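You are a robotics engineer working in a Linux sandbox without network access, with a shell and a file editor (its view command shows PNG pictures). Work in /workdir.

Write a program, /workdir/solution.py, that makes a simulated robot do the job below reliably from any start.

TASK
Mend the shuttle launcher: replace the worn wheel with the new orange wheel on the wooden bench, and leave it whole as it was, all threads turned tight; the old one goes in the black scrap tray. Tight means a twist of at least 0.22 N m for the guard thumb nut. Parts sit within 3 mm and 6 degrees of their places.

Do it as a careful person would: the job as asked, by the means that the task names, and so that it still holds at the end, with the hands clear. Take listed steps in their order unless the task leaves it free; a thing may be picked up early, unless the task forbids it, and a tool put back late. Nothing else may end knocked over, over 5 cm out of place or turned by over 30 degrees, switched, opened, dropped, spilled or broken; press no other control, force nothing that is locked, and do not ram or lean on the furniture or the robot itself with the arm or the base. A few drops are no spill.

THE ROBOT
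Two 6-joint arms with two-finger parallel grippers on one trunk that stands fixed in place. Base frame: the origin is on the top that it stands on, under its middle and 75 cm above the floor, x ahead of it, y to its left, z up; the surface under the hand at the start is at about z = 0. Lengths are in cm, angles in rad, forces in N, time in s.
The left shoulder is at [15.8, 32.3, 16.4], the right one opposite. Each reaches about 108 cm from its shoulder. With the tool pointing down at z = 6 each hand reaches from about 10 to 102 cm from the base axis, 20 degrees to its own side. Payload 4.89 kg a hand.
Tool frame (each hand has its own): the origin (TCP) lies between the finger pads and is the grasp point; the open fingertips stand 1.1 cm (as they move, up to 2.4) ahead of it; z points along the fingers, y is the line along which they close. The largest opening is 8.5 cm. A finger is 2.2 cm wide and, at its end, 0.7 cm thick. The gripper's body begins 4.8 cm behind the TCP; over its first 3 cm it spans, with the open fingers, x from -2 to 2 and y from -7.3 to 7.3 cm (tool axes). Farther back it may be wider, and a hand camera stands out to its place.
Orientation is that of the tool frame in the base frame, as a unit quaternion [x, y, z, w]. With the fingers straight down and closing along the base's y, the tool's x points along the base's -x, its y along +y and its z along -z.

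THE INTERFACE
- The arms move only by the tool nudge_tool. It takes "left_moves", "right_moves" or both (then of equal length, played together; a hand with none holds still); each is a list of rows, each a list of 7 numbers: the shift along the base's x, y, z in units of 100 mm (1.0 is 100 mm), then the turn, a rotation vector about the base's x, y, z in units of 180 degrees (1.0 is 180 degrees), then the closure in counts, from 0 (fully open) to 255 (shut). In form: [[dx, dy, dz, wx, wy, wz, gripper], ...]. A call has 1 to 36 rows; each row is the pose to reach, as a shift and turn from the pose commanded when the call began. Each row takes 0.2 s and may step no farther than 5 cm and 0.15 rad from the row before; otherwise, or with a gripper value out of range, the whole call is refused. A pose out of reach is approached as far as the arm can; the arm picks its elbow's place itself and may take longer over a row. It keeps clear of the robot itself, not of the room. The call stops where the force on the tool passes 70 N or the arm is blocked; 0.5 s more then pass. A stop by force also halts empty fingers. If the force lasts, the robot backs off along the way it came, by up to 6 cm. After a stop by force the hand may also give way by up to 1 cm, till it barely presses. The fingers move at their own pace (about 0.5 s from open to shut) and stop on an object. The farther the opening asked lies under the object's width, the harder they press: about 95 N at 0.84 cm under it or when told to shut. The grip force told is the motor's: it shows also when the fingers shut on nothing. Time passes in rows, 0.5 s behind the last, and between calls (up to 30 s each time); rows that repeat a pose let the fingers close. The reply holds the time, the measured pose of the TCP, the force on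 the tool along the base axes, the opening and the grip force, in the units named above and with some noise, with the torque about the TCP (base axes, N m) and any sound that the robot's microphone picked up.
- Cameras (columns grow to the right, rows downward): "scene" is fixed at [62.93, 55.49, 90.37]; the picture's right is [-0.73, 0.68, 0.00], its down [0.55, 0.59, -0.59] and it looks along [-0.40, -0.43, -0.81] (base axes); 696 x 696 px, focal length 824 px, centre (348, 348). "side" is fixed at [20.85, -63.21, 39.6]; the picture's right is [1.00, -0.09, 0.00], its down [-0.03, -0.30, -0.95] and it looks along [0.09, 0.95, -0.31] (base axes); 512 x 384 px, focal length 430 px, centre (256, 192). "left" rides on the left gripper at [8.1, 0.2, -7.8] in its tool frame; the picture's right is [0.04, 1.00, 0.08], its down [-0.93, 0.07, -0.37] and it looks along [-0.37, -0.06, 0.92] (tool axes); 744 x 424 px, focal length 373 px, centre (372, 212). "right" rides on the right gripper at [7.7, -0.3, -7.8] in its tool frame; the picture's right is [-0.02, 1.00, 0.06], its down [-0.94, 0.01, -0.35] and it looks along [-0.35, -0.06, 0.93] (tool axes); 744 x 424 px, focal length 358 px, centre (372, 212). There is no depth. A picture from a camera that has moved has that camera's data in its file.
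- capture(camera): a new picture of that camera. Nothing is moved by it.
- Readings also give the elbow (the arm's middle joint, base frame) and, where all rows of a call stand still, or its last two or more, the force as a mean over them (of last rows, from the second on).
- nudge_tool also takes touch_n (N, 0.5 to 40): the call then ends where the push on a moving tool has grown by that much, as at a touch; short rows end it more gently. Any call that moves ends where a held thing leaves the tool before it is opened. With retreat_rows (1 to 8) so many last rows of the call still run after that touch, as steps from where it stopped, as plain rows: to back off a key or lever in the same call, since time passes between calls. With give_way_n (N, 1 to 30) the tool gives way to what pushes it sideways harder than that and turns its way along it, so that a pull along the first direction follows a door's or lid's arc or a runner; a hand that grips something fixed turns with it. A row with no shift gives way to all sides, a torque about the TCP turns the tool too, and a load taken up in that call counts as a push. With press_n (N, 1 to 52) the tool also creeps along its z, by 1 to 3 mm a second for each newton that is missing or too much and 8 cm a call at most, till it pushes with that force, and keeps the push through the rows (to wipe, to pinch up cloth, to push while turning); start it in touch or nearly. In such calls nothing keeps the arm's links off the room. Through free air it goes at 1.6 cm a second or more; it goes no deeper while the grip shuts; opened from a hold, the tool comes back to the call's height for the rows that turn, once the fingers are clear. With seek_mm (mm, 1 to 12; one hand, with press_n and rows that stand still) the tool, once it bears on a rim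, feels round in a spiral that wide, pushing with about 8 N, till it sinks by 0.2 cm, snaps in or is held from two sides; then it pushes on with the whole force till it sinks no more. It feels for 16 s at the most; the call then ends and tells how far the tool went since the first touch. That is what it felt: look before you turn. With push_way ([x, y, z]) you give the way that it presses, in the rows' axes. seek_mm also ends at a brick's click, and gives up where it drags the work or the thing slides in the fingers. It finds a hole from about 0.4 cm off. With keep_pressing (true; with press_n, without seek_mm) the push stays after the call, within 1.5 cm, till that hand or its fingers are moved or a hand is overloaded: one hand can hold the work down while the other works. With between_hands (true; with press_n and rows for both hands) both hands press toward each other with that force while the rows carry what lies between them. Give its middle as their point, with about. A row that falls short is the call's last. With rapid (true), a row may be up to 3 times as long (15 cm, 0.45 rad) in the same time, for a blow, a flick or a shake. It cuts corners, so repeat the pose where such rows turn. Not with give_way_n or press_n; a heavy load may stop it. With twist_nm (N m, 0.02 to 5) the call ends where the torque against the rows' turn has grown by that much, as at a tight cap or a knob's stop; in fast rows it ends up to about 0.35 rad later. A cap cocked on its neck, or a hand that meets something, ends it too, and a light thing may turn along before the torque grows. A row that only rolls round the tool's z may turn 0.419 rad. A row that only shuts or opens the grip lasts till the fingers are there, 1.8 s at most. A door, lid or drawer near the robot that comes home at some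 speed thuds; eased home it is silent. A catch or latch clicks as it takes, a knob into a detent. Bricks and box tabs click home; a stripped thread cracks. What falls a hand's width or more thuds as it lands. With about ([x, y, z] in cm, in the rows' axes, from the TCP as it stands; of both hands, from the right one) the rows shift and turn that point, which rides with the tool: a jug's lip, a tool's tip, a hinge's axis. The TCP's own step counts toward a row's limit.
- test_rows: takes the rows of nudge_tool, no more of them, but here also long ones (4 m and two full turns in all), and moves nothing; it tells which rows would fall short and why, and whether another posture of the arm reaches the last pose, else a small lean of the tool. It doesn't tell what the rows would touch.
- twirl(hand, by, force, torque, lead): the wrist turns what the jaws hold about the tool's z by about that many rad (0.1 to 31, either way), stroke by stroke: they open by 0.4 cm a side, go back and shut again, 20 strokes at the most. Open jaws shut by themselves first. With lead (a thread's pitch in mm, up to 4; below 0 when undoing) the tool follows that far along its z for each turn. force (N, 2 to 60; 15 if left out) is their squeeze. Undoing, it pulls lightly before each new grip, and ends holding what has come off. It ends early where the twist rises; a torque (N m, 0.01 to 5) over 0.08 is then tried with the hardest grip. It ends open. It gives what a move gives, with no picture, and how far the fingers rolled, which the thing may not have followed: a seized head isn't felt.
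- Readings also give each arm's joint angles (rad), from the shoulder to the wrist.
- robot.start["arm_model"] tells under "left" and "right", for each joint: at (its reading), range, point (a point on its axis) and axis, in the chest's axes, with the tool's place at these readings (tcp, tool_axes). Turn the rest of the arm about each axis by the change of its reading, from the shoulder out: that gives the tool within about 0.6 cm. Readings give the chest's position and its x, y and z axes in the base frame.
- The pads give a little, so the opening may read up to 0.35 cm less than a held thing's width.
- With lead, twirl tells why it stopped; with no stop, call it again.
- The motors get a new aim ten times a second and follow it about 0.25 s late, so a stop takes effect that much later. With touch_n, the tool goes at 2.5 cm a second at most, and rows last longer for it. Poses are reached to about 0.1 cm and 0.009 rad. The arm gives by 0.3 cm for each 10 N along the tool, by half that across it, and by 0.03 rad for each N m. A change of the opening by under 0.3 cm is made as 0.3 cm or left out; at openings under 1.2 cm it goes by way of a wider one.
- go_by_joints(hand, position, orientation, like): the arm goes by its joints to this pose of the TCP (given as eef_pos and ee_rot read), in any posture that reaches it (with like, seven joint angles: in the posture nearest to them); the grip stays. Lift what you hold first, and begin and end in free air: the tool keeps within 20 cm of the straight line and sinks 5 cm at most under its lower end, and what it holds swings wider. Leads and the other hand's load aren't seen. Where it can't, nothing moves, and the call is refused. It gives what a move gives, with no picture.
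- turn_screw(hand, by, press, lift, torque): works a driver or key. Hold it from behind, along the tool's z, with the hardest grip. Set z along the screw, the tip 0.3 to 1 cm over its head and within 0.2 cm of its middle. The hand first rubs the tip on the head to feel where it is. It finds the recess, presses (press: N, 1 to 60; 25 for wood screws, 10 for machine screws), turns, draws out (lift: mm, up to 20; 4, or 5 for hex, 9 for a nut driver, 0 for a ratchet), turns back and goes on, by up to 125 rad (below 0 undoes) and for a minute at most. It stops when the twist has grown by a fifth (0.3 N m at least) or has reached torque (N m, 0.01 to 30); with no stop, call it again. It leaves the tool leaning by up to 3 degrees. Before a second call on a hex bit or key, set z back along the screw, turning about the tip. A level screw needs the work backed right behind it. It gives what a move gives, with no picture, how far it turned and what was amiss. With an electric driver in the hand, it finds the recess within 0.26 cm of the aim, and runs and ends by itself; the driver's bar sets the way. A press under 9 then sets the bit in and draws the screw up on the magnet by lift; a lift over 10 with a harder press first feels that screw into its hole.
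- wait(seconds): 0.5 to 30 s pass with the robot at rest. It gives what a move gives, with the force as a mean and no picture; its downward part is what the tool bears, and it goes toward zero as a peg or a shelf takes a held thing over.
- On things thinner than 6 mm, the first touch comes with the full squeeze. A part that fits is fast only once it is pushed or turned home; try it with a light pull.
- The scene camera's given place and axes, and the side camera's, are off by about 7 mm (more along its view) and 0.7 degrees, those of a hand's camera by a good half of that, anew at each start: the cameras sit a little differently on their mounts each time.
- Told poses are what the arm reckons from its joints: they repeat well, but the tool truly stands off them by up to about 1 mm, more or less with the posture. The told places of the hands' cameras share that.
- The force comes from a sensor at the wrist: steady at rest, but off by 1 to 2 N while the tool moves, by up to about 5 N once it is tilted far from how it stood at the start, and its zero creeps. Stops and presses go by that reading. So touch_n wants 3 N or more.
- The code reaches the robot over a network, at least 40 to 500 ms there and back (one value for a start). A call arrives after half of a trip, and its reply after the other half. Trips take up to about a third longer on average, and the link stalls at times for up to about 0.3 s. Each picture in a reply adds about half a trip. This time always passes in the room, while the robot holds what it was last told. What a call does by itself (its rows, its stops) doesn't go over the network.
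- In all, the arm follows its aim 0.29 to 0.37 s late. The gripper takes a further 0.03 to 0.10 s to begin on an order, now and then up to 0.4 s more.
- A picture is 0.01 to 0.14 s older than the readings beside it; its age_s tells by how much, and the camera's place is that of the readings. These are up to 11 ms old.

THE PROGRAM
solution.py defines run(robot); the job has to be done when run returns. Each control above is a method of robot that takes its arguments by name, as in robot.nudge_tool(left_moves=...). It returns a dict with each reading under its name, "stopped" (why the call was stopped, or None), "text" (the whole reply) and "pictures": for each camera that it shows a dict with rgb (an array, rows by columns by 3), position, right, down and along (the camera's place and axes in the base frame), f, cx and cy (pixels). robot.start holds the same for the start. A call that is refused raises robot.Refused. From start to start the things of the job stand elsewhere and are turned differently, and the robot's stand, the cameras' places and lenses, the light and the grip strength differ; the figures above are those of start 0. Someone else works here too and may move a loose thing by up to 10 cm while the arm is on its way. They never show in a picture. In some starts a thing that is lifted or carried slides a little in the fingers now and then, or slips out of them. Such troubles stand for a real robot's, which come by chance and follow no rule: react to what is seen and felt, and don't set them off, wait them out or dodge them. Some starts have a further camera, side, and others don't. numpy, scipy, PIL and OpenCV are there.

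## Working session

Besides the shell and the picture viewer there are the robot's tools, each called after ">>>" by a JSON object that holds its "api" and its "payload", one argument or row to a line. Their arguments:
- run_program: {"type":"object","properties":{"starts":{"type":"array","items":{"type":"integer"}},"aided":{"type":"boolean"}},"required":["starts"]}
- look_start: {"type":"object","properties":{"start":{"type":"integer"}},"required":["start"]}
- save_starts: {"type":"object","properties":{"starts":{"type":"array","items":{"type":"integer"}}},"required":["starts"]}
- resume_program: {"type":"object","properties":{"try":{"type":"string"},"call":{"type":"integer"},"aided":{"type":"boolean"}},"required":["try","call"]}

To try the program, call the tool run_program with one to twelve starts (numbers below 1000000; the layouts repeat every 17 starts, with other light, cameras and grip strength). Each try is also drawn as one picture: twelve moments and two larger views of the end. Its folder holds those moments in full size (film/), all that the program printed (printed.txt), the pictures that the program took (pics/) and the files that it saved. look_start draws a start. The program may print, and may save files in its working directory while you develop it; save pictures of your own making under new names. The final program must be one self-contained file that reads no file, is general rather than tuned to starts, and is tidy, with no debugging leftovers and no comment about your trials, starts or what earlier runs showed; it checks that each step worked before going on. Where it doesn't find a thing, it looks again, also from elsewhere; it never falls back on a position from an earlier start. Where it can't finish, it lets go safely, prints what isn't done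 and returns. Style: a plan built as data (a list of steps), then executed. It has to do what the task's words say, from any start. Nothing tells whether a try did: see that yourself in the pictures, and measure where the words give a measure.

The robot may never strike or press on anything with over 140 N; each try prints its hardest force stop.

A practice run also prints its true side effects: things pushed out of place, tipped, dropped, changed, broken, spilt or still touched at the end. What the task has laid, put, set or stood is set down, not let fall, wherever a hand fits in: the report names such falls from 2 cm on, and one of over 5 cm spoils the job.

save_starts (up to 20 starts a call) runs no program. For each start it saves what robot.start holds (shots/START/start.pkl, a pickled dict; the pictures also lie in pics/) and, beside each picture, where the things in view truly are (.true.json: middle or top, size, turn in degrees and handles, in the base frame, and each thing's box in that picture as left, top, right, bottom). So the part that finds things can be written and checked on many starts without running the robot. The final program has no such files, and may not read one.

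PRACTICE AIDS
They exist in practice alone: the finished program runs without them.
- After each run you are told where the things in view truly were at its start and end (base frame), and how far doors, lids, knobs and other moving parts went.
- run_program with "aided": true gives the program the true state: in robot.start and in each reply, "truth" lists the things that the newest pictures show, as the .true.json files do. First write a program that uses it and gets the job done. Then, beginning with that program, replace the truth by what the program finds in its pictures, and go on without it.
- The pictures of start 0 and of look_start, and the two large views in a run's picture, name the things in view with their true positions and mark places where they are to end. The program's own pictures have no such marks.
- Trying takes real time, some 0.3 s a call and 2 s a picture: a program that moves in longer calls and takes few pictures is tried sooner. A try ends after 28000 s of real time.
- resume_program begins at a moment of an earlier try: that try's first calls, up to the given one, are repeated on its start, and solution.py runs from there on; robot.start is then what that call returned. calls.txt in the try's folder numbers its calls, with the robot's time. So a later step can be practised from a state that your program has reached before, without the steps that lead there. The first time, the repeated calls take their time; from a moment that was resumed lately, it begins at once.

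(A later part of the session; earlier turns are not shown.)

```bash
cd /workdir; sed -n 1,340p src/g_job.py
```

```text
# ---------------------------------------------------------------- the job

SURVEY_POSES = [(38, -24, 36, 0, 20), (32, -8, 34, 0, 10), (24, 8, 22, 0, 35), (28, 27, 34, 0, 15),
                (28, 34, 34, -80, 35), (26, 8, 28, -90, 25), (26, 0, 34, 180, 15), (26, 22, 34, 180, 30),
                (24, 14, 22, 130, 0), (28, 18, 34, 90, 5)]       # yaw and tilt in degrees
GRIP_TILTS = np.radians([0, 10, 20, 30, 40, -15, -30])
NUT_TILTS = np.radians([0, 10, 15, 20, 30, 40, 45, -10, -20, -30, -35])
RIGHTING_TILTS = np.radians(np.arange(-35, 56, 10))
SEARCH_SHIFTS = (0, 0), (10, -18), (-12, -18), (-12, 0), (-12, 18), (10, 18), (0, -40), (0, 40)
HANDY_DEPTHS = 8, 42            # of the bench ahead of the trunk, for setting parts aside
LEAD = 0.125 / (2 * np.pi)      # of the studs' thread, in cm for each rad
THREAD_LENGTH = 0.8
TIGHT_TORQUES = 0.38, 0.27      # N m: the aim, and the least that will do if the pads slip
CAP_PUSHES = 15, 15, 28, 28, 40, 40, 52, 52, 52, 52
SIDE_EASING = 0.028             # cm for each N of side load
TRAY_FLOOR = 0.4
MOST_SLIDE = 1.3                # of a part in the fingers
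ATTEMPTS = 8
DOWNWARD = [0, 0, -1]


@dataclass(eq=False)
class Part:
    name: str
    shape: Shape
    foot: np.ndarray            # where it was last seen or left
    yaw: float
    hand: Hand                  # the one that works on it at the launcher
    tilt: float = 0.0           # of that hand
    seat: np.ndarray = None     # where its foot belongs in the launcher
    pin_top: float = 0.0        # the height of the stud or spindle that it goes over
    axis: np.ndarray = field(default_factory=UP.copy)
    is_lost: bool = False       # it fell and has not been seen since
    has_fallen: bool = False    # so it may be upside down
    is_awkward: bool = False    # it stands where its hand cannot take it

    @property
    def is_seated(self):
        if self.seat is None or self.axis[2] < 1 or level_distance(self.foot, self.seat) > 1:
            return False
        return -0.5 < self.foot[2] - self.seat[2] < 0.5 + THREAD_LENGTH * self.name.endswith("nut")

    def note(self, foot, yaw, axis):
        """Take over a seen place.  The ends look alike, so the part is taken to have turned the shorter way."""
        self.foot, self.yaw, self.axis = foot, self.yaw + wrap(2 * (yaw - self.yaw)) / 2, axis

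    def capsules(self, poses):
        shape = self.shape
        middle = poses[:, :3] + UP * (shape.rim_middle - shape.grip_height)
        reach = (shape.half_length - shape.half_width) * heading(poses[:, 3])
        return np.column_stack([middle - reach, middle + reach, np.full(len(poses), shape.half_width)])

    def righting_grips(self, tilt):
        """Poses that hold the part as it lies, the tilts that then turn it toward upright, and the lean left."""
        shape = self.shape
        yaws = ALL_YAWS if shape.is_round else wrap(self.yaw) + np.pi * np.arange(-2, 3)
        if shape.is_round:
            yaws = yaws[abs(heading(yaws + np.pi / 2) @ self.axis) < 0.12]
        lean = wrap(np.arctan2(heading(yaws) @ self.axis, self.axis[2]) - 0.3) + 0.3
        turn = tilt - np.clip(tilt - lean, *RIGHTING_TILTS[[0, -1]])
        half_grip = (shape.height - shape.grip_height) / 2
        depth = np.interp(np.hypot(*self.axis[:2]), [0, 1], [half_grip, max(shape.grip_width / 2 - 0.3, 1)])
        places = self.foot + (shape.height - half_grip) * self.axis - depth * UP
        return poses_at(places + 0.8 * np.sin(turn)[:, None] * heading(yaws), yaws, tilt), tilt - turn, lean - turn


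class Job:
    def __init__(self, robot):
        self.robot, self.readings, self.last_sound = robot, robot.start, ""
        self.launcher = self.bench = self.travel_height = self.guard_place = self.sound_spindle = None
        self.views, self.parts = [], {}
        self.right, self.left = self.hands = Hand(self, "right"), Hand(self, "left")
        self.right.other, self.left.other = self.left, self.right

    def hear(self, reply):
        self.readings = reply
        self.last_sound = reply["text"].partition("heard:")[2] or self.last_sound
        return reply

    def heard(self, sound):
        """Whether this was the last sound."""
        return sound in self.last_sound

    @property
    def guard_on(self):
        return self.parts["guard"].is_seated or self.parts["guard"].is_lost

    # ---- looking

    def bring_in(self, hand):
        """Send the other hand to rest, and make sure that this one's camera is calibrated."""
        if effort(hand.other.pose - REST_POSE[hand.other.name]) > 2:
            hand.other.travel(REST_POSE[hand.other.name])
        if not hand.calibration:
            views = []
            for share, along, across, height, tilt in ((0.2, 12, 12, 42, 30), (0.4, 0, 14, 42, 15), (0.5, 14, 4, 32, 35),
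                                                       (0.7, 2, 8, 34, 10), (0.9, 8, 16, 44, 25)):
                poses = hand.viewpoints(self.launcher.point(along, across, height), [tilt])
                if len(poses):
                    hand.travel(poses[int(share * len(poses))], FULL_OPENING)
                    views.append(hand.capture())
            hand.calibration = calibrate(views, self.views)

    def is_other_thing(self, part, foot):
        """Whether what looks like the part here is known to be something else."""
        if part.shape == TRAY:
            return level_distance(abs(foot), SHOULDER) < 15
        if level_distance(foot, part.seat) < 1.5:
            return False
        others = [other.foot for other in self.parts.values() if other is not part and other.shape.is_round]
        if part.shape.is_round and level_distance(np.array([*others, self.sound_spindle]), foot).min() < 1.5:
            return True
        guard = self.parts["guard"]
        if part.shape.colour == GUARD_HANDLE.colour and GUARD_HANDLE.outside(foot - guard.foot, guard.yaw) < 0.5:
            return True
        return part.shape.is_small and any(level_distance(old, foot) < 1
                                           for old, _, _ in candidates(self.views, part.shape, foot, 1))

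    def sightings(self, views, part, near, half, heights):
        """Places round the given one that look like the part, best first."""
        found = [place for z in heights for place in candidates(views, part.shape, np.array([*near[:2], z]), half)
                 if level_distance(place[0], near) < 1.4 * half and self.launcher.could_bear(place[0])]
        return ((foot, yaw) for foot, yaw, _ in sorted(found, key=lambda place: -place[2])
                if not self.is_other_thing(part, foot))

    def check_place(self, hand, part, near):
        """Look straight down at a place; if the part lies flat there, note exactly where."""
        shape = part.shape
        view = hand.look_at(near + shape.rim_top * UP, 16 + 1.4 * shape.half_length)
        if view is None:
            return False
        guesses = list(itertools.islice(self.sightings([view], part, near, max(3, shape.half_width), near[2:]), 2))
        freedom = (("scale", "width"), 1.3) if shape == TRAY else (("oversize",), 0.6)
        for foot, yaw in guesses + [(near, part.yaw)] * shape.is_round:
            fit = fit_outline([view], shape, foot, yaw, *freedom)
            if fit.share > (0.78 if part.is_lost else 0.6) and abs(fit.oversize) < 0.1 + 0.02 * shape.half_width:
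                part.note(fit.foot, fit.yaw, UP)
                return True
        return False

    def is_upside_down(self, views, shape, foot):
        """Tell it by a hole where none belongs, or by how high over the bench the rim is."""
        if shape.is_small and not shape.core:
            top = foot + np.array([[[0, 0, shape.rim_top], [0.7 * shape.half_width, 0, shape.rim_top]]])
            centre, rim = np.mean([view.sample(view.light, top)[0] for view in views], 0)
            return centre < 0.6 * rim
        rise = shape.height - 2 * shape.rim_middle
        return abs(foot[2] - self.bench.height - rise) < 0.4 * abs(rise)

    def examine(self, hand, part, near):
        """Look at a place from several sides; if the part lies there in any way, note where and how."""
        shape = part.shape
        slants = [np.zeros(3), *(0.38 * heading(angle) for angle in (0.5, 2.6, 4.7))]
        views = [hand.look_at(near, 20 + 1.4 * shape.half_length, slant) for slant in slants]
        views = [view for view in views if view]
        if len(views) < 2:
            return False
        for guess in itertools.islice(self.sightings(views, part, near, 6, self.bench.height + np.arange(13)), 2):
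            middle, axes, match = fit_attitude(views, shape, *guess)
            foot, yaw = middle - shape.rim_middle * UP, np.arctan2(axes[1, 0], axes[0, 0])
            if match < 0.6 or self.is_other_thing(part, foot):
                continue
            flat = fit_outline(views, shape, foot, yaw, ("height",))
            axis = axes[:, 2] * np.copysign(1, axes[:, 2] @ part.axis)
            if flat.share > 0.7 or abs(axis[2]) > 0.985:
                middle = flat.foot + shape.rim_middle * UP
                axis = -UP if shape.is_small and self.is_upside_down(views, shape, flat.foot) else UP
            part.note(middle - shape.rim_middle * axis, yaw, axis)
            if self.stands_well(part):
                part.foot[2] = part.seat[2] if part.is_seated else self.bench.height
                self.check_place(hand, part, part.foot)
            return True
        return False

    def likely_places(self, part):
        """Where to look for the part, and with which hand: where it was left, then whatever looks like it."""
        yield part.hand, part.foot
        last = self.bench.under(part.foot)
        for hand in (part.hand, part.hand.other):
            self.bring_in(hand)
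            tried = []
            for shift in SEARCH_SHIFTS:
                near = last + [*shift, 0]
                view = hand.look_at(near, 42)
                places = self.sightings([view], part, near, 24, last[2] + np.array([0, 4, 8, 11])) if view else []
                untried = (foot for foot, _ in places if all(level_distance(foot, old) > 4 for old in tried))
                for foot in itertools.islice(untried, 3):
                    tried.append(foot)
                    yield hand, foot

    def spot(self, hand, part, near):
        """Whether the part is found near a place, by its colour or else by its edges."""
        if part.shape != TRAY and self.examine(hand, part, near):
            return True
        flat_places = [part.seat] if part.has_fallen and level_distance(near, part.seat) < 4 else []
        return any(self.check_place(hand, part, place) for place in [*flat_places, self.bench.under(near)])

    def find(self, part):
        self.bring_in(part.hand)
        if part.has_fallen or not self.check_place(part.hand, part, part.foot):
            if not any(self.spot(hand, part, near) for hand, near in self.likely_places(part)):
                raise Trouble(f"cannot find the {part.name}")
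        part.is_lost = False

    def stands_well(self, part):
        return part.is_seated or (part.axis[2] == 1 and part.foot[2] < self.bench.height + 0.7)

    def locate(self, part):
        """Find the part, and see to it that it stands upright in its seat or handy on the bench."""
        for _ in range(5):
            self.find(part)
            if self.stands_well(part) and not part.is_awkward:
                return
            self.put_right(part)
        raise Trouble(f"cannot stand the {part.name} up")

    # ---- choosing grips and places

    def room_on_bench(self, points, part):
        room = self.bench.room_at(points)
        for other in [*self.parts.values(), self.guard_place]:
            if other and other.name != part.name and not other.is_seated:
                room = np.minimum(room, other.shape.outside(points - other.foot, other.yaw))
        return room

    def ease(self, hand, part, poses):
        """The room that the arm has on its way down to each pose."""
        heights = np.linspace(poses[0, 2], max(self.travel_height, poses[0, 2]), 4)
        return np.min([hand.clearance(changed(poses, z=z), part) for z in heights], 0)

    def best_grip(self, hand, part, foot, yaw, tilt):
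        """The handiest pose that holds the part at a place, with its merit; (None, -inf) if there is none."""
        yaws = ALL_YAWS[::2] if part.shape.is_round else wrap(yaw) + 2 * np.pi * np.arange(-1, 2)
        poses = poses_at(foot + part.shape.grip_height * UP, yaws, tilt)
        ease = self.ease(hand, part, poses)
        merit = np.where(ease > 0, np.interp(ease, [0, 1, 2.5], [-8, 1, 2.5]) - 0.1 * abs(yaws - hand.pose[3]), -np.inf)
        for side in (-1, 1):
            finger = foot + side * (part.shape.grip_width / 2 + 1) * heading(yaws + np.pi / 2)
            merit += np.clip(self.room_on_bench(finger, part), 0, 1.5) * part.shape.is_small
        return (poses[merit.argmax()], merit.max()) if ease.max() > 0 else (None, -np.inf)

    def choose_grip(self, part, *places):
        """The hand and its poses, all of one tilt, that hold the part where it is and at the further places."""
        choices = []
        for hand, tilt, end in itertools.product(self.hands, GRIP_TILTS, part.shape.ends):
            poses, merits = zip(*(self.best_grip(hand, part, foot, yaw + end, tilt)
                                  for foot, yaw in [(part.foot, part.yaw), *places]))
            choices.append((sum(merits) - 2 * abs(tilt) - (tilt < 0) - 6 * (hand is self.left), hand, poses))
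        merit, hand, poses = max(choices, key=lambda choice: choice[0])
        if merit == -np.inf:
            part.is_awkward = not part.is_seated
            raise Trouble(f"no hand reaches the {part.name}")
        part.hand, part.tilt = hand, poses[0][4]
        return hand, *poses

    def choose_righting(self, part):
        """The hand and pose that take the part as it lies, and the tilt at which to set it down."""
        choices = []
        posts = self.launcher.capsules(self.guard_on)[1:]
        for hand, tilt in itertools.product(self.hands, RIGHTING_TILTS):
            poses, end_tilts, leans = part.righting_grips(tilt)
            ease = self.ease(hand, None, poses)
            merit = np.interp(ease, [0, 1, 2], [-4, 1, 2]) - 4 * (hand is not part.hand)
            merit -= 3 * abs(end_tilts) + 15 * abs(leans) + 10 * abs(heading(poses[:, 3] + np.pi / 2) @ part.axis)
            for side in (-1, 1):
                tips = poses[:, :3] + side * (part.shape.grip_width / 2 + 1.1) * heading(poses[:, 3] + np.pi / 2)
                fingers = np.column_stack([tips + UP, tips + 15 * UP, np.ones(len(tips))])
                merit += 3 * np.minimum(gaps(fingers[:, None], posts).min(1), 0.5)
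                merit += np.clip(self.room_on_bench(tips, part), 0, 1.5)
            choices += [(merit[k], hand, poses[k], end_tilts[k]) for k in np.flatnonzero(ease > 0)]
        if not choices:
            raise Trouble(f"no hand reaches the {part.name}")
        return max(choices, key=lambda choice: choice[0])[1:]

    def free_place(self, hand, part, tilt):
        """A pose that sets the part on open bench in front of the robot, near to where it belongs."""
        shape = part.shape
        feet = self.bench.grid[::3, ::3].reshape(-1, 3)
        feet = feet[self.bench.room_at(feet) > shape.half_width]
        spine = np.linspace(-1, 1, 15)[:, None, None] * (shape.half_length - shape.half_width)
        remoteness = level_distance(feet, part.seat) - np.minimum(self.bench.room_at(feet), 8)
        remoteness += 2 * abs(feet[:, 0] - np.clip(feet[:, 0], *HANDY_DEPTHS))
        remoteness -= 2 * np.minimum(level_distance(abs(feet), SHOULDER), 26)
        options = []
        for turn in [0.0] if shape.is_round else np.radians(np.arange(-90, 90, 10)):
            yaw = self.launcher.yaw + turn
            margin = self.room_on_bench(feet + spine * heading(yaw), part).min(0) - max(shape.half_width + 1.5, 4.5)
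            cost = remoteness - 3 * np.minimum(margin, 2) + 10 * abs(turn)
            options += [(c, foot, yaw + end) for c, foot in zip(cost[margin > 0], feet[margin > 0]) for end in shape.ends]
        options.sort(key=lambda option: option[0])
        for least in (1.5, 0):
            refused = []
            for _, foot, yaw in options:
                if all(np.linalg.norm(foot - other) + 10 * abs(yaw - turn) > 4 for other, turn in refused):
                    pose, _ = self.best_grip(hand, part, foot, yaw, tilt)
                    if (pose is not None and self.ease(hand, part, pose[None])[0] > least
                            and self.best_grip(part.hand, part, foot, yaw, part.tilt)[0] is not None):
                        return pose
                    refused.append((foot, yaw))
        raise Trouble(f"no free place for the {part.name}")

    def choose_strokes(self, nut):
        """The hand that turns this nut fastest, its pose in mid-stroke, and half a stroke's angle."""
        choices = []
        for hand, tilt in itertools.product(self.hands, NUT_TILTS):
            poses = poses_at(nut.seat + nut.shape.grip_height * UP, ALL_YAWS, tilt)
            clear = np.min([hand.clearance(poses + [0, 0, lift, 0, 0]) for lift in (0, 1.8)], 0) > 0
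            for (run,) in ndimage.find_objects(ndimage.label(clear)[0]):
                middle, angle = poses[run].mean(0), np.ptp(ALL_YAWS[run])
                if angle > 0.4 and self.ease(hand, nut, middle[None])[0] > 0:
                    seconds_a_rad = (2.8 if tilt else 1.0) + 3.5 / angle
                    choices.append((seconds_a_rad + 0.5 * abs(tilt) + 0.5 * (hand is self.left), hand, middle, angle / 2))
        for _, hand, middle, half in sorted(choices, key=lambda choice: choice[0]):
            if nut.is_seated or self.best_grip(hand, nut, nut.foot, 0.0, middle[4])[0] is not None:
                nut.hand, nut.tilt = hand, middle[4]
                return hand, middle, half
        nut.is_awkward = not nut.is_seated
        raise Trouble(f"no hand can turn the {nut.name}")

    # ---- handling

    def reach_round(self, hand, part, pose):
        """Bring the open fingers down round the part."""
        shape = part.shape
        self.bring_in(hand)
        hand.travel(changed(pose, z=self.travel_height), shape.grip_width + 1.6)
        if part.is_seated or not part.has_fallen:
            hand.go_straight(changed(pose, z=part.foot[2] + shape.height + 0.5))
        flush = shape.grip_height == 0 and not part.is_seated
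        if hand.feel_down(pose, 0.8 if flush else 0) > (0.4 if self.stands_well(part) else 0.6):
            hand.barred.append(pose)
            raise Trouble(f"the fingers met something above the {part.name}")
        if self.readings["stopped"]:
            hand.play([changed(pose, z=hand.pose[2] + 0.3)])

    def pick_up(self, hand, part, pose):
        self.reach_round(hand, part, pose)
        hand.grip(part)
        hand.load = part
        if level_distance(part.foot, part.seat) < 1.5:
```

```bash
cd /workdir; sed -n 341,700p src/g_job.py
```

```text
            hand.play(line(hand.pose, hand.pose + [0, 0, part.pin_top - part.foot[2] + 1.5, 0, 0], 0.3))
        hand.rise()

    def set_down(self, hand, pose):
        """Lower the load till it stands, and let go."""
        part = hand.load
        hand.travel(changed(pose, z=self.travel_height))
        hand.play(line(hand.pose, changed(pose, z=pose[2] + Bench.CLUTTER_HEIGHT), 2.5))
        if not hand.play(line(hand.pose, changed(pose, z=pose[2] + MOST_SLIDE), 0.5), touch_n=6):
            hand.feel_down(pose, 1.0)
        if hand.pose[2] > pose[2] + MOST_SLIDE:
            self.bench.avoid(pose[:3])
            raise Trouble(f"the {part.name} met something on its way down")
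        part.foot, part.yaw = pose[:3] - part.shape.grip_height * UP, pose[3] + hand.load_yaw
        hand.release()
        hand.rise()

    def put_right(self, part):
        """Take the part as it lies and set it on the open bench, turned toward upright."""
        part.has_fallen |= not self.stands_well(part)
        hand, grip, tilt = self.choose_righting(part)
        place = self.free_place(hand, part, tilt)
        self.pick_up(hand, part, grip)
        self.set_down(hand, place)
        axis = tool_frames(place)[1] @ tool_frames(grip)[1].T @ part.axis
        part.axis, part.is_awkward = UP if axis[2] > 0.8 else axis, False

    def slip_over_pin(self, hand, pose, tolerance):
        """Lower the load over its stud or spindle, feeling for the hole if it bears on the rim."""
        part = hand.load
        above = changed(pose, z=part.pin_top + part.shape.grip_height + MOST_SLIDE)
        hand.travel(changed(pose, z=self.travel_height))
        hand.go_straight(above)
        for _ in range(2):
            if hand.feel_down(changed(hand.pose, z=pose[2]), 0.5) < tolerance:
                return
            hand.play([hand.pose] * 2, press_n=8, seek_mm=5, push_way=DOWNWARD)
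        if hand.feel_down(changed(hand.pose, z=pose[2]), 0.5) > tolerance:
            self.refuses_to_go_on(part)

    def refuses_to_go_on(self, part):
        """Put the part back; if it has fallen before, take it to be upside down."""
        self.recover()
        if part.has_fallen and part.shape.is_small:
            part.axis = -UP
        raise Trouble(f"the {part.name} does not go on")

    def stroke(self, hand, start, angle, squeeze, nut):
        """Take a new grip on the nut at the start pose and turn it by the angle, following its thread."""
        end = start + [0, 0, LEAD * angle, angle, 0]
        hand.roll_to(start, nut.shape.grip_width + 1.0)
        hand.roll_to(end, nut.shape.grip_width - squeeze, bound=True)
        return end

    def holds_fast(self, hand, pose):
        """Try the gripped part with a light pull."""
        hand.play([pose + [0, 0, 0.45, 0, 0]] * 3, bound=True)
        held = hand.measured[2] < pose[2] + 0.25
        if held:
            hand.play([pose], bound=True)
        return held

    def recover(self):
        """After a trouble: set down what the hands hold, and lift them clear."""
        for hand in self.hands:
            if hand.load:
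                hand.rise()
                self.set_down(hand, self.free_place(hand, hand.load, hand.pose[4]))
            elif self.bench and hand.pose[2] < self.travel_height - 0.3:
                hand.release()
                hand.rise()

    def let_go(self):
        """As a last resort, lower what the hands hold onto whatever is below."""
        for hand in self.hands:
            if hand.load:
                hand.feel_down(changed(hand.pose, z=self.bench.height), 0)
                hand.release()
                hand.rise()

    # ---- the steps

    def make_room(self):
        """Lift both hands, and stand the left arm up out of the right one's way."""
        rows = [[0, 0, 0.4 * k, 0, 0, 0, 0] for k in (1, 2)]
        self.hear(self.robot.nudge_tool(left_moves=rows, right_moves=rows))
        tcp, axes = tool_frames(REST_POSE["left"])
        joints = np.insert(postures("left", REST_POSE["left"][None])[1][0], 2, 0)
        self.hear(self.robot.go_by_joints(hand="left", position=tcp.tolist(), like=joints.tolist(),
                                          orientation=Rotation.from_matrix(axes).as_quat().tolist()))
        for hand in self.hands:
            hand.take_measured()
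        if abs(self.left.reading("joint angles") - joints).max() > 0.1:
            raise Trouble("the left arm did not get to its rest")

    def survey(self):
        """Look over the bench, calibrate the right camera, and find the launcher and the loose things."""
        views = []
        for pose in np.array(SURVEY_POSES, float):
            self.right.travel([*pose[:3], *np.radians(pose[3:])])
            views.append(self.right.capture())
        self.views += views
        self.right.calibration = calibrate(self.views)
        frame = find_launcher(self.views)
        spindle = frame.worn_seat(self.views)
        for name, shape, along, height, pin in (
                ("right nut", NUT, -frame.STUD, frame.NUT_SEAT, frame.STUD_TOP),
                ("left nut", NUT, frame.STUD, frame.NUT_SEAT, frame.STUD_TOP),
                ("guard", GUARD, 0, frame.GUARD_SEAT, frame.STUD_TOP),
                ("cap", CAP, spindle, frame.CAP_SEAT, frame.SPINDLE_TOP),
                ("flange", FLANGE, spindle, frame.FLANGE_SEAT, frame.SPINDLE_TOP),
                ("worn wheel", WORN_WHEEL, spindle, frame.WHEEL_SEAT, frame.SPINDLE_TOP),
                ("new wheel", NEW_WHEEL, spindle, frame.WHEEL_SEAT, frame.SPINDLE_TOP)):
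            seat = frame.point(along, 0, height)
            self.parts[name] = Part(name, shape.scaled(frame.scale), seat.copy(), frame.yaw, self.right,
                                    seat=seat, pin_top=frame.point(0, 0, pin)[2])
        self.parts["tray"] = Part("tray", TRAY, frame.foot, frame.yaw, self.left if frame.foot[1] > 25 else self.right)
        self.sound_spindle = frame.point(-spindle, 0, 0)
        for name, along, spread in (("new wheel", -26, 25), ("tray", 26, 3)):
            part, beside = self.parts[name], frame.point(along, 0, 0)
            found = candidates(self.views, part.shape, beside, spread)
            part.foot, part.yaw = found[0][:2] if found else (beside, frame.yaw)
        self.launcher, self.bench = frame, Bench(self.views, frame.foot[2])
        self.travel_height = frame.point(0, 0, frame.TOP + 4)[2]
        guard = self.parts["guard"]
        hand, grip = self.choose_grip(guard)
        place = self.free_place(hand, guard, grip[4])
        self.guard_place = Part("guard", guard.shape, place[:3], place[3], hand)

    def unscrew(self, nut):
        if nut.is_seated:
            self.choose_strokes(nut)
        self.locate(nut)
        if not nut.is_seated:
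            return
        if not nut.has_fallen:
            nut.seat = nut.foot.copy()
        hand, middle, half = self.choose_strokes(nut)
        place = self.free_place(hand, nut, middle[4])
        self.reach_round(hand, nut, middle)
        hand.grip(nut)
        for turned in np.arange(0, 2 * THREAD_LENGTH / LEAD, 2 * half):
            start = middle + [0, 0, min(LEAD * turned, THREAD_LENGTH), -half, 0]
            end = self.stroke(hand, start, 2 * half, 1.5 if turned < 2 else 0.8, nut)
            if not self.holds_fast(hand, end):
                break
        else:
            raise Trouble(f"the {nut.name} does not come off")
        hand.grip(nut)
        if hand.play(line(hand.pose, changed(hand.pose, z=middle[2] + 1.8), 0.2), touch_n=12):
            raise Trouble(f"the {nut.name} still holds")
        hand.load = nut
        hand.play(line(hand.pose, changed(hand.pose, yaw=middle[3])))
        hand.rise()
        self.set_down(hand, place)

    def take_off(self, part):
        if part.name != "flange" or not part.is_seated:
            self.locate(part)
        if not part.is_seated:
            return
        if part.name == "cap" and not part.has_fallen:
            for name in ("cap", "flange", "worn wheel", "new wheel"):
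                other = self.parts[name]
                if other.is_seated:
                    other.foot[:2] = part.foot[:2]
                other.seat[:2] = part.foot[:2]
        if part.name == "guard" and not part.has_fallen:
            part.seat, self.launcher.yaw = part.foot.copy(), part.yaw
        hand, grip = self.choose_grip(part)
        place = self.free_place(hand, part, grip[4])
        self.pick_up(hand, part, grip)
        self.set_down(hand, place)

    def scrap(self, wheel, tray):
        if not wheel.is_seated:
            self.locate(wheel)
        self.find(tray)
        hand, grip, place = self.choose_grip(wheel, (tray.foot + TRAY_FLOOR * UP, 0.0))
        self.pick_up(hand, wheel, grip)
        self.set_down(hand, place)
        self.find(wheel)
        self.find(tray)
        if tray.shape.outside(wheel.foot - tray.foot, tray.yaw) > -3 or not self.stands_well(wheel):
            raise Trouble(f"the {wheel.name} does not lie in the tray")

    def fit(self, part):
        seat = part.seat, self.launcher.yaw
        self.locate(part)
        hand, grip, place = self.choose_grip(part, seat)
        self.pick_up(hand, part, grip)
        self.slip_over_pin(hand, place, min(0.55 * (part.pin_top - part.seat[2]), 0.6))
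        part.foot, part.yaw = part.seat.copy(), self.launcher.yaw
        hand.release()
        hand.rise()

    def press_home(self, cap):
        """Push the cap down with the shut fingers till it snaps, easing off any side load that would jam it."""
        hand, pose = self.choose_grip(cap)
        top = changed(pose, z=cap.seat[2] + cap.shape.height)
        top[:3] -= tip_offset(top)
        self.bring_in(hand)
        hand.travel(changed(top, z=self.travel_height), 0.0)
        hand.go_straight(changed(top, z=top[2] + 0.8))
        hand.feel_down(top, 0.5)
        for force in CAP_PUSHES:
            if not self.heard("snap"):
                eased = hand.pose + [*(SIDE_EASING * hand.force[:2]), 0, 0, 0]
                hand.play([eased] * 10, press_n=force, push_way=DOWNWARD)
        if not self.heard("snap"):
            hand.play(line(hand.pose, hand.pose - [0, 0, 0.8, 0, 0], 0.08), touch_n=12)
        hand.play([hand.pose] * 10, press_n=2, push_way=DOWNWARD)
        hand.rise()
        if not self.heard("snap"):
            self.reach_round(hand, cap, pose)
            hand.grip(cap)
            if not self.holds_fast(hand, pose):
                raise Trouble("the cap did not snap home")
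            hand.release()
            hand.rise()

    def start_thread(self, hand, nut, middle, half):
        """Fetch the nut, and turn it on its stud till it stays there under a light pull."""
        top = middle + [0, 0, THREAD_LENGTH, half, 0]
        self.pick_up(hand, nut, self.best_grip(hand, nut, nut.foot, 0.0, middle[4])[0])
        hand.travel(changed(middle, z=self.travel_height))
        hand.go_straight(changed(middle, z=middle[2] + 2.2))
        for seek in (False, True, True):
            hand.go_straight(changed(top, z=middle[2] + 1.8))
            push = 5 + max(hand.force[2], 0)
            hand.feel_down(top, 0.5)
            if seek:
                hand.play([hand.pose] * 2, press_n=push + 3, seek_mm=5, push_way=DOWNWARD)
            hand.play(line(hand.pose, changed(hand.pose, yaw=top[3] - min(2 * half, 3))), press_n=push, push_way=DOWNWARD)
            if self.holds_fast(hand, hand.pose):
                nut.foot = nut.seat.copy()
                hand.release()
                return
            hand.go_straight(changed(hand.pose, z=middle[2] + 1.8))
        self.refuses_to_go_on(nut)

    def screw_on(self, nut):
        self.locate(nut)
        hand, middle, half = self.choose_strokes(nut)
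        top = middle + [0, 0, THREAD_LENGTH, half, 0]
        if nut.is_seated:
            self.reach_round(hand, nut, middle)
            hand.grip(nut)
            if not self.holds_fast(hand, middle):
                hand.load = nut
                raise Trouble(f"the {nut.name} lies loose on its stud")
            turned = THREAD_LENGTH / LEAD
        else:
            self.start_thread(hand, nut, middle, half)
            turned = min(2 * half, 3)
        yaws, idle_torques = middle[3] + half * np.linspace(-1, 1, 4), []
        for yaw in yaws:
            hand.roll_to(changed(top, yaw=yaw))
            idle_torques.append(hand.reading("wrist_torque")[2])
        torques, nips = [0, 0], 0
        pose = changed(top, yaw=middle[3] - half)
        while np.median(torques[-3:]) < np.interp(nips, [7, 14], TIGHT_TORQUES):
            if turned > 2.5 * THREAD_LENGTH / LEAD or nips > 40:
                raise Trouble(f"the {nut.name} does not get tight")
            bearing = max(torques[-2:]) > 0.15
            nips = (nips + 1) * bearing
            angle = 0.1 if bearing else min(2 * half, max(THREAD_LENGTH / LEAD - 4 - turned, 0.8))
            squeeze = min(0.25 + 12 / hand.strength + 0.35 * (nips // 2), 1.7)
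            if pose[3] - angle < middle[3] - half - 0.01:
                pose = self.stroke(hand, top - [0, 0, min(LEAD * turned, THREAD_LENGTH), 0, 0], -angle, squeeze, nut)
            else:
                end = pose - [0, 0, 0, angle, 0]
                hand.play([pose, *line(pose, end), end], nut.shape.grip_width - squeeze, bound=True)
                pose = end
            turned += angle
            torques.append(hand.reading("wrist_torque")[2] - np.interp(pose[3], yaws, idle_torques))
        hand.release()
        hand.go_straight(changed(hand.pose, z=middle[2] + 1.8))
        hand.roll_to(changed(middle, z=middle[2] + 1.8))
        hand.rise()

    def stand_clear(self):
        for hand in self.hands:
            if effort(hand.pose - REST_POSE[hand.name]) > 2:
                hand.travel(REST_POSE[hand.name], FULL_OPENING)


PLAN = [
    (Job.make_room,),
    (Job.survey,),
    (Job.unscrew, "right nut"),
    (Job.unscrew, "left nut"),
    (Job.take_off, "guard"),
    (Job.take_off, "cap"),
    (Job.take_off, "flange"),
    (Job.scrap, "worn wheel", "tray"),
    (Job.fit, "new wheel"),
    (Job.fit, "flange"),
    (Job.fit, "cap"),
    (Job.press_home, "cap"),
    (Job.fit, "guard"),
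    (Job.screw_on, "right nut"),
    (Job.screw_on, "left nut"),
    (Job.stand_clear,),
]
GIVING_UP = [(Job.recover,), (Job.let_go,)]


def describe(step):
    return " ".join([step[0].__name__.replace("_", " "), *step[1:2]])


def carry_out(job, step):
    """Do one step, trying again after a trouble.  Tells whether it got done."""
    action, *names = step
    for hand in job.hands:
        hand.barred.clear()
    for attempt in range(ATTEMPTS):
        try:
            if attempt:
                job.recover()
            action(job, *(job.parts[name] for name in names))
            return True
        except (Trouble, job.robot.Refused) as trouble:
            print(f"{describe(step)}: {trouble}")
    return False


def run(robot):
    job = Job(robot)
    for done, step in enumerate(PLAN):
        if not carry_out(job, step):
            for ending in GIVING_UP:
                carry_out(job, ending)
            print("Not done: " + ", ".join(map(describe, PLAN[done:])))
            return
    print("The launcher is mended.")
```

```bash
cd /workdir; cat src/d_view.py src/e_find.py
```

```text
# ---------------------------------------------------------------- cameras

WOOD_TINT = np.array([0.24, 0.33])

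# Colours by red over green and green over blue (as logarithms) and by brightness against the wood.
COLOURS = {
    "wood": lambda r, g, light: (np.hypot(r - WOOD_TINT[0], 0.8 * (g - WOOD_TINT[1])) < 0.17) & (light > 0.4),
    "yellow": lambda r, g, light: (g > 0.62) & (r < 0.42),
    "orange": lambda r, g, light: (r > 0.44) & (g > 0.33),
    "red": lambda r, g, light: (r > 0.42) & (g < np.maximum(0.33, 0.65 * r)),
    "black": lambda r, g, light: (np.hypot(r, g) < 0.2) & (light < 0.9),
    "steel": lambda r, g, light: np.hypot(r, g) < 0.22,
    "paper": lambda r, g, light: (np.hypot(r, g) < 0.2) & (light > 0.7),
}


class View:
    """A picture of a hand camera, and where the hand stood."""

    def __init__(self, picture, tcp, tool_axes, opening):
        self.rgb = np.ascontiguousarray(picture["rgb"], np.uint8)
        self.told_place = np.array(picture["position"], float)
        self.told_turn = Rotation.from_matrix(np.column_stack([picture[k] for k in ("right", "down", "along")]))
        self.focal, self.middle = picture["f"], np.array([picture["cx"], picture["cy"]]) - 0.5
        self.tcp, self.tool_axes, self.opening = tcp, tool_axes, opening
        shades = cv2.GaussianBlur(self.rgb.astype(np.float32), (0, 0), 1.0) + 10
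        self.tints, self.light = -np.diff(np.log(shades)), shades.max(-1)
        self.correct(np.zeros(6), np.zeros(2))

    def correct(self, mount, cast):
        """Allow for how the camera truly sits against its told place, and for its colour cast."""
        self.place = self.told_place + self.told_turn.apply(mount[:3])
        self.axes = (self.told_turn * Rotation.from_rotvec(mount[3:])).as_matrix()
        self.cast = cast

    def shows(self, colour):
        r, g = np.moveaxis(self.tints - self.cast, -1, 0)
        wood = COLOURS["wood"](r, g, 1)
        return COLOURS[colour](r, g, self.light / np.median(self.light[wood] if wood.mean() > 0.03 else self.light))

    def project(self, points):
        local = (points - self.place) @ self.axes
        return self.middle + self.focal * local[..., :2] / np.maximum(local[..., 2:], 0.1)

    def rays(self, pixels):
        return unit(np.column_stack([(pixels - self.middle) / self.focal, np.ones(len(pixels))]) @ self.axes.T)

    def sample(self, image, points):
        return cv2.remap(image.astype(np.float32), self.project(points).astype(np.float32), None, cv2.INTER_LINEAR)

    def unhidden(self):
        """Where the hand's own fingers do not cover the picture."""
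        mask = np.ones(self.rgb.shape[:2], np.uint8)
        inner = self.opening / 2
        outline = [(inner - 0.2, 2.6), (inner + 1.2, 2.6), (inner + 2.4, -1.5), (inner - 0.3, -3), (7.5, -5)]
        for side in (-1, 1):
            corners = np.array([(x, side * y, z) for y, z in outline for x in (-1.5, 1.5)])
            pixels = self.project(self.tcp + corners @ self.tool_axes.T)
            cv2.fillConvexPoly(mask, cv2.convexHull(pixels.astype(np.int32)), 0)
        return mask


def crossings(a, b, pixels_a, pixels_b):
    """Where the rays of two views pass each other, and by how many pixels they miss."""
    ray_a, ray_b, base = a.rays(pixels_a), b.rays(pixels_b), b.place - a.place
    normal = np.cross(ray_a, ray_b)
    depth = dot(np.cross(base, ray_b), normal) / dot(normal, normal)
    return a.place + depth[:, None] * ray_a, a.focal * (unit(normal) @ base) / np.maximum(depth, 5)


def colour_cast(views):
    """How far the commonest warm tint in front of the robot lies off that of wood."""
    bench = level_grid(np.array([28.0, 18.0, 0.0]), 28, 0.5)
    tints = np.vstack([view.sample(view.tints, bench).reshape(-1, 2) for view in views])
    counts, *edges = np.histogram2d(*tints.T, bins=50, range=[(0.08, 0.5), (0.1, 0.7)])
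    peak = np.unravel_index(ndimage.gaussian_filter(counts, 2).argmax(), counts.shape)
    return np.array([ticks[k:k + 2].mean() for ticks, k in zip(edges, peak)]) - WOOD_TINT


def calibrate(views, trusted=()):
    """Correct one camera's views so that they agree with each other and with trusted ones.  Gives mount and cast."""
    cast = colour_cast(views)
    sift = cv2.SIFT_create(contrastThreshold=0.015, enable_precise_upscale=True)
    features = [(view, *sift.detectAndCompute(cv2.cvtColor(view.rgb, cv2.COLOR_RGB2GRAY), view.unhidden()))
                for view in [*views, *trusted]]
    pairs = []
    for (a, keys_a, looks_a), (b, keys_b, looks_b) in itertools.combinations(features, 2):
        if a not in views or min(len(keys_a), len(keys_b)) < 10 or np.linalg.norm(a.place - b.place) < 6:
            continue
        matches = [m for m, n in cv2.BFMatcher().knnMatch(looks_a, looks_b, k=2) if m.distance < 0.8 * n.distance]
        pixels = np.array([keys_a[m.queryIdx].pt + keys_b[m.trainIdx].pt for m in matches]).reshape(-1, 4)
        pixels = np.unique(pixels, axis=0)
        points, miss = crossings(a, b, pixels[:, :2], pixels[:, 2:])
        sound = (abs(miss) < 25) & (points[:, 2] > -6) & (points[:, 2] < 32)
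        pairs.append((a, b, pixels[sound, :2], pixels[sound, 2:]))

    def misses(mount):
        for view in views:
            view.correct(mount, cast)
        return np.concatenate([crossings(*pair)[1] for pair in pairs] + [mount / np.repeat([2.0, 0.03], 3)])

    mount = np.zeros(6)
    for slack in (4.0, 1.0, 0.4):
        mount = least_squares(misses, mount, loss="cauchy", f_scale=slack, x_scale=np.repeat([1, 0.02], 3)).x
    if (abs(misses(mount)) < 0.8).sum() < 60:
        raise Trouble("the pictures do not fit together")
    return mount, cast


# ---------------------------------------------------------------- finding things in pictures

@dataclass(frozen=True)
class Shape:
    """A part as seen from above, and where it is gripped.  Heights count from its foot."""
    colour: str
    half_length: float
    half_width: float
    corner: float
    core: float         # radius of a middle of another colour
    rim_foot: float
    rim_top: float
    height: float
    grip_width: float = 0.0
    grip_height: float = 0.0

    def scaled(self, scale):
        colour, *sizes = astuple(self)
        return Shape(colour, *(scale * size for size in sizes))

    @property
    def is_round(self):
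        return bool(self.corner == self.half_length)

    @property
    def is_small(self):
        return self.half_length < 2.6

    @property
    def ends(self):
        """The turns that give another grip of the same kind."""
        return [0.0] if self.is_round else [0.0, np.pi]

    @property
    def rim_middle(self):
        return (self.rim_foot + self.rim_top) / 2

    def outside(self, offsets, yaw):
        """How far points, given from its middle, lie outside the outline."""
        along = abs(dot(offsets, heading(yaw))) - self.half_length + self.corner
        across = abs(dot(offsets, heading(yaw + np.pi / 2))) - self.half_width + self.corner
        return (np.hypot(np.maximum(along, 0), np.maximum(across, 0))
                + np.minimum(np.maximum(along, across), 0) - self.corner)

    def outline(self, yaw):
        """Points of the outline, from its middle, and their outward normals."""
        if self.is_round:
            normals = heading(np.linspace(0, 2 * np.pi, 72, endpoint=False))
            return self.corner * normals, normals
        points, normals = [], []
        for k, (out, run) in enumerate([(self.half_length, self.half_width), (self.half_width, self.half_length)] * 2):
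            normal = heading(yaw + k * np.pi / 2)
            for t in np.arange(self.corner - run, run - self.corner, 0.4):
                points.append(out * normal + t * np.cross(UP, normal))
                normals.append(normal)
        return np.array(points), np.array(normals)


NUT = Shape("black", 1.5, 1.5, 1.5, 0.6, 0.6, 1.5, 1.5, 3.0, 0.25)
GUARD = Shape("yellow", 15.0, 2.4, 0.3, 0.8, 0.0, 0.8, 2.8, 1.6, 1.05)
GUARD_HANDLE = Shape("black", 3.0, 0.8, 0.3, 0.0, 0.8, 2.8, 2.8)
CAP = Shape("red", 1.2, 1.2, 1.2, 0.0, 0.0, 1.7, 1.7, 2.4, 0.3)
FLANGE = Shape("steel", 2.0, 2.0, 2.0, 0.8, 0.0, 0.8, 0.8, 4.0, 0.0)
NEW_WHEEL = Shape("orange", 4.5, 4.5, 4.5, 3.3, 0.0, 2.0, 3.6, 3.6, 2.2)
WORN_WHEEL = Shape("steel", 3.3, 3.3, 3.3, 0.0, 2.0, 2.0, 3.6, 3.6, 2.2)      # its disc: the tyre looks like the wood
TRAY = Shape("black", 7.2, 7.2, 1.2, 4.6, 0.0, 2.7, 2.7)


def colour_share(views, colour, points):
    """For an array of points: the share of views that show the colour there, and how many see them."""
    shown, seen = 0, 0
    for view in views:
        unhidden = view.unhidden()
        shown += view.sample(view.shows(colour) * unhidden, points)
        seen += view.sample(unhidden, points)
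    return shown / np.maximum(seen, 1), seen


def candidates(views, shape, foot, half):
    """Places (foot and yaw) near the given one where the shape's colour fills its outline, best first."""
    cell = float(np.clip(shape.half_length / 12, 0.12, 0.3))
    grid = level_grid(foot + (shape.rim_middle + shape.rim_top) / 2 * UP, half + shape.half_length + 1, cell)
    share, seen = colour_share(views, shape.colour, grid)
    seen = np.minimum(seen, 1)
    offsets = level_grid(np.zeros(3), np.hypot(shape.half_length, shape.half_width) + 1.2, cell)

    def mean_over(region):
        kernel = (region / region.sum()).astype(np.float32)
        filled, visible = (cv2.filter2D(a, -1, kernel, borderType=cv2.BORDER_CONSTANT) for a in (share, seen))
        return filled / np.maximum(visible, 0.6)

    yaws = [0.0] if shape.is_round else np.arange(0, np.pi, 0.02 * shape.half_width)
    scores = []
    for yaw in yaws:
        outside = shape.outside(offsets, yaw)
        body = (outside < 0) & (np.linalg.norm(offsets, axis=-1) >= shape.core)
        scores.append(mean_over(body) - mean_over((outside > 0) & (outside < 1)))
    score, turn = np.max(scores, 0), np.argmax(scores, 0)
    found = []
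    while score.max() > 0.35 and len(found) < 8:
        peak = np.unravel_index(score.argmax(), score.shape)
        found.append((np.array([*grid[peak][:2], foot[2]]), yaws[turn[peak]], score[peak]))
        score[shape.outside(grid - grid[peak], found[-1][1]) < 1] = 0
    return found


def edge_rays(view, shape, foot, yaw, reach):
    """Rays to the strongest edges near the shape's silhouette, and the heights that they belong to."""
    points, normals = shape.outline(yaw)
    points = points + foot
    heights = np.where(dot(normals, view.place - points) < 0, shape.rim_top, shape.rim_foot)
    steps = np.arange(-reach - 0.1, reach + 0.1, 0.02)
    tracks = (points + heights[:, None] * UP)[:, None] + steps[:, None] * normals[:, None]
    shades = view.sample(view.rgb, tracks)
    seen_slope, linear_slope = (np.linalg.norm(ndimage.gaussian_filter1d(a, 2.5, axis=1, order=1), axis=-1)
                                for a in (shades, shades ** 2.2))
    colour_ends = -ndimage.gaussian_filter1d(view.sample(view.shows(shape.colour), tracks), 6, axis=1, order=1)
    rough = steps[(seen_slope * (0.01 + colour_ends.clip(0)) * (abs(steps) < reach)).argmax(1)]
    best = (linear_slope * (abs(steps - rough[:, None]) < 0.09)).argmax(1)
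    seen = view.sample(view.unhidden(), tracks).min(1) > 0.99
    return (tracks[np.arange(len(best)), best] - view.place)[seen], heights[seen]


@dataclass
class Fit:
    foot: np.ndarray
    yaw: float
    scale: float
    share: float        # of the outline that lies on edges
    oversize: float


def fit_outline(views, shape, foot, yaw, unknown, reach=0.6):
    """Settle a place, and the sizes named as unknown, on the edges within reach in the pictures."""
    state = first = np.array([*foot, 1.0, 0.0, 0.0, yaw])
    stiffness = np.array([0.02, 0.02, *(0.05 if size in unknown else 200
                                        for size in ("height", "scale", "width", "oversize")), 0.1])

    def sized(s):
        return replace(shape, half_width=shape.half_width + s[4]).scaled(s[3])

    for span in (reach, reach * 2 / 3, 0.3):
        edges = [edge_rays(view, sized(state), state[:3], state[6], span) for view in views]
        rays, heights = (np.concatenate(column) for column in zip(*edges))
        eyes = np.repeat([view.place for view in views], [len(e[0]) for e in edges], 0)

        def misfit(s):
            points = eyes + rays * ((s[2] + heights - eyes[:, 2]) / rays[:, 2])[:, None]
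            return np.concatenate([sized(s).outside(points - s[:3], s[6]) - s[5], (s - first) * stiffness])

        for slack in (span / 2, 0.04):
            state = least_squares(misfit, state, loss="cauchy", f_scale=slack).x
    share = (abs(misfit(state)[:len(rays)]) < 0.08).sum() / max(len(rays), 40)
    return Fit(state[:3], state[6], state[3], share, state[5])


def fit_attitude(views, shape, foot, yaw):
    """Lay the shape, whichever way, so that it covers its colour in all views.

    Gives the middle of its rim, its axes, and how well it covers (1 at best).
    """
    rim = shape.outline(0.0)[0][::2]
    solid = np.vstack([rim + (height - shape.rim_middle) * UP for height in (shape.rim_foot, shape.rim_top)])
    masks = [view.shows(shape.colour) for view in views]
    gains = [np.float32(2 * (ndimage.binary_fill_holes(mask) if shape.core else mask) - 1) * view.unhidden()
             for view, mask in zip(views, masks)]

    def axes(state):
        return (Rotation.from_rotvec([0, 0, yaw + state[5]]) * Rotation.from_rotvec([*state[3:5], 0])).as_matrix()

    def silhouettes(state):
        points = foot + shape.rim_middle * UP + state[:3] + solid @ axes(state).T
        return [cv2.fillConvexPoly(np.zeros(view.light.shape, np.uint8),
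                                   cv2.convexHull(np.int32(16 * view.project(points))), 1, shift=4) for view in views]

    def uncovered(state):
        return -sum(cv2.mean(gain, mask)[0] * cv2.countNonZero(mask) for gain, mask in zip(gains, silhouettes(state)))

    play = 1 + 0.3 * shape.half_length
    limits = np.array([play, play, play + 1, *((1.7, 1.7, 0) if shape.is_round else (1.2, 0.7, 0.3))])
    state = differential_evolution(uncovered, list(zip(-limits, limits)), x0=0 * limits, popsize=10, maxiter=120,
                                   tol=0.001, polish=False, seed=0).x
    match = np.median([cv2.mean(gain, mask)[0] - cv2.mean(gain, cv2.dilate(mask, np.ones((15, 15))) - mask)[0]
                       for gain, mask in zip(gains, silhouettes(state))]) / 2
    return foot + shape.rim_middle * UP + state[:3], axes(state), match


class Launcher:
    """The bolted-down frame.  Its yaw points from the right stud to the left one."""
    STUD, SPINDLE = 13.5, 5.65                                   # from the middle
    WHEEL_SEAT, FLANGE_SEAT, CAP_SEAT, GUARD_SEAT, NUT_SEAT = 3.2, 6.8, 7.6, 9.85, 10.65
    SPINDLE_TOP, STUD_TOP, TOP = 8.5, 11.75, 12.65

    def __init__(self, guard):
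        self.scale, self.yaw = guard.scale, guard.yaw
        self.foot = guard.foot - self.scale * self.GUARD_SEAT * UP

    def point(self, along, across, height):
        offset = along * heading(self.yaw) + across * heading(self.yaw - np.pi / 2) + height * UP
        return self.foot + self.scale * offset

    def could_bear(self, foot):
        """Whether a thing with its foot here could rest on the bench or the launcher."""
        return foot[2] < self.foot[2] + 2 or GUARD.outside(foot - self.foot, self.yaw) < 9

    def capsules(self, with_guard):
        solids = [((-11, 0, 0.5), (11, 0, 0.5), 4.7)]
        solids += [((a, 0, 3), (a, 0, 10.8), 1.2) for a in (-self.STUD, self.STUD)]
        solids += [((a, 0, 3), (a, 0, 7.8), 1.7) for a in (-self.SPINDLE, self.SPINDLE)]
        if with_guard:
            solids += [((-14, c, 10), (14, c, 10), 1.0) for c in (-1.6, 1.6)]
            solids += [((-2.5, 0, 11.8), (2.5, 0, 11.8), 1.0)]
        return np.array([capsule(self.point(*a), self.point(*b), self.scale * radius) for a, b, radius in solids])

    def high_corners(self, with_guard):
        """Small balls round the corners that stand high enough to meet a shoulder."""
        radius, height = (NUT.half_width, self.NUT_SEAT + NUT.height + 0.3) if with_guard else (0.4, self.STUD_TOP)
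        corners = [(stud + radius * np.sin(a), -radius * np.cos(a), height)
                   for stud in (-self.STUD, self.STUD) for a in (-1, -0.5, 0, 0.5, 1)]
        if with_guard:
            corners += [(a, -GUARD.half_width, self.NUT_SEAT) for a in range(-15, 16, 2)]
            corners += [(a, -GUARD.grip_width / 2, self.TOP) for a in (-3, -1, 1, 3)]
        return np.array([capsule(point, point, 0.35) for point in itertools.starmap(self.point, corners)])

    def worn_seat(self, views):
        """The spindle whose tyre is not orange."""
        orange = {}
        for along in (-self.SPINDLE, self.SPINDLE):
            tyre = [[self.point(along + 3.9 * np.sin(a), side * 3.9 * np.cos(a), self.WHEEL_SEAT + 2)
                     for a in np.linspace(-0.6, 0.6, 13)] for side in (-1, 1)]
            orange[along] = colour_share(views, "orange", np.array(tyre))[0].mean()
        worn, sound = sorted(orange, key=orange.get)
        if orange[sound] < 0.15 + 2 * orange[worn]:
            raise Trouble("cannot tell the worn wheel from the sound one")
        return worn


def find_launcher(views):
    """Find the launcher by its yellow guard."""
    grid = level_grid(np.array([25.0, 25.0, 0.0]), 50, 0.5)
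    height = max(np.arange(8, 13, 0.25), key=lambda z: (colour_share(views, "yellow", grid + z * UP)[0] ** 4).sum())
    for foot, yaw, _ in candidates(views, GUARD, np.array([25, 25, height - 0.6]), 35):
        guard = fit_outline(views, GUARD, foot, yaw, ("height", "scale"))
        along = np.arange(-20, 20, 0.1)[:, None] * heading(guard.yaw)
        top, across = guard.foot + along + GUARD.rim_top * UP, 1.9 * heading(guard.yaw + np.pi / 2)
        plate = along[colour_share(views, "yellow", np.array([top - across, top + across]))[0].mean(0) > 0.5]
        if len(plate) < 200:
            continue
        scale = np.linalg.norm(plate[-1] - plate[0]) / (2 * GUARD.half_length)
        middle = guard.foot + (plate[0] + plate[-1]) / 2
        guard = fit_outline(views, GUARD.scaled(scale), middle, guard.yaw, ("height", "scale"))
        guard.scale *= scale
        if guard.share > 0.4 and abs(guard.scale - 1) < 0.15:
            return Launcher(guard)
    raise Trouble("cannot find the launcher")


class Bench:
    """Where the bench is bare, and the leaflets that lean on it."""
    HALF, CELL, CLUTTER_HEIGHT = 65, 0.5, 5.5

    def __init__(self, views, height):
        self.height = height
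        self.grid = level_grid(np.array([25.0, 20.0, height]), self.HALF, self.CELL)
        wood, seen = colour_share(views, "wood", self.grid)
        bare = (wood > 0.3) & (seen > 0.9)
        bare &= ndimage.binary_dilation(ndimage.binary_propagation(
            ndimage.binary_erosion(bare, iterations=9), mask=ndimage.binary_erosion(bare, iterations=3)), iterations=5)
        self.room = ndimage.distance_transform_edt(bare) * self.CELL
        paper = ~bare & (colour_share(views, "paper", self.grid)[0] > 0.3) & (self.grid[..., 0] > 25)
        paper = ndimage.binary_closing(ndimage.binary_opening(paper, np.ones((2, 5))), np.ones((15, 9)))
        paper = ndimage.binary_opening(paper & ~bare, np.ones((13, 13)))
        front = paper.argmax(0)
        self.leaflets = [NOTHING]
        for k in range(4, len(front) - 4, 5):
            if front[k] and bare[front[k] - 8:front[k], k].any() and abs(front[k + 2] - front[k - 2]) < 4:
                foot = self.grid[front[k], k]
                self.leaflets += [capsule(foot, foot + 19 * heading(lean) + 28 * UP, 1.0) for lean in (-0.35, 0.35)]
        self.leaflets = np.vstack(self.leaflets)

    def under(self, point):
        return np.array([*point[:2], self.height])

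    def avoid(self, point):
        self.room = np.minimum(self.room, level_distance(self.grid, point))

    def room_at(self, points):
        cells = np.round((points - self.grid[0, 0])[..., :2] / self.CELL).astype(int).clip(0, len(self.grid) - 1)
        return self.room[cells[..., 0], cells[..., 1]]

    def gaps(self, points):
        """Distance from points to the bench and to whatever stands on it."""
        above = points[..., 2] - self.height
        return np.minimum(above, np.hypot(self.room_at(points), np.maximum(above - self.CLUTTER_HEIGHT, 0)))
```

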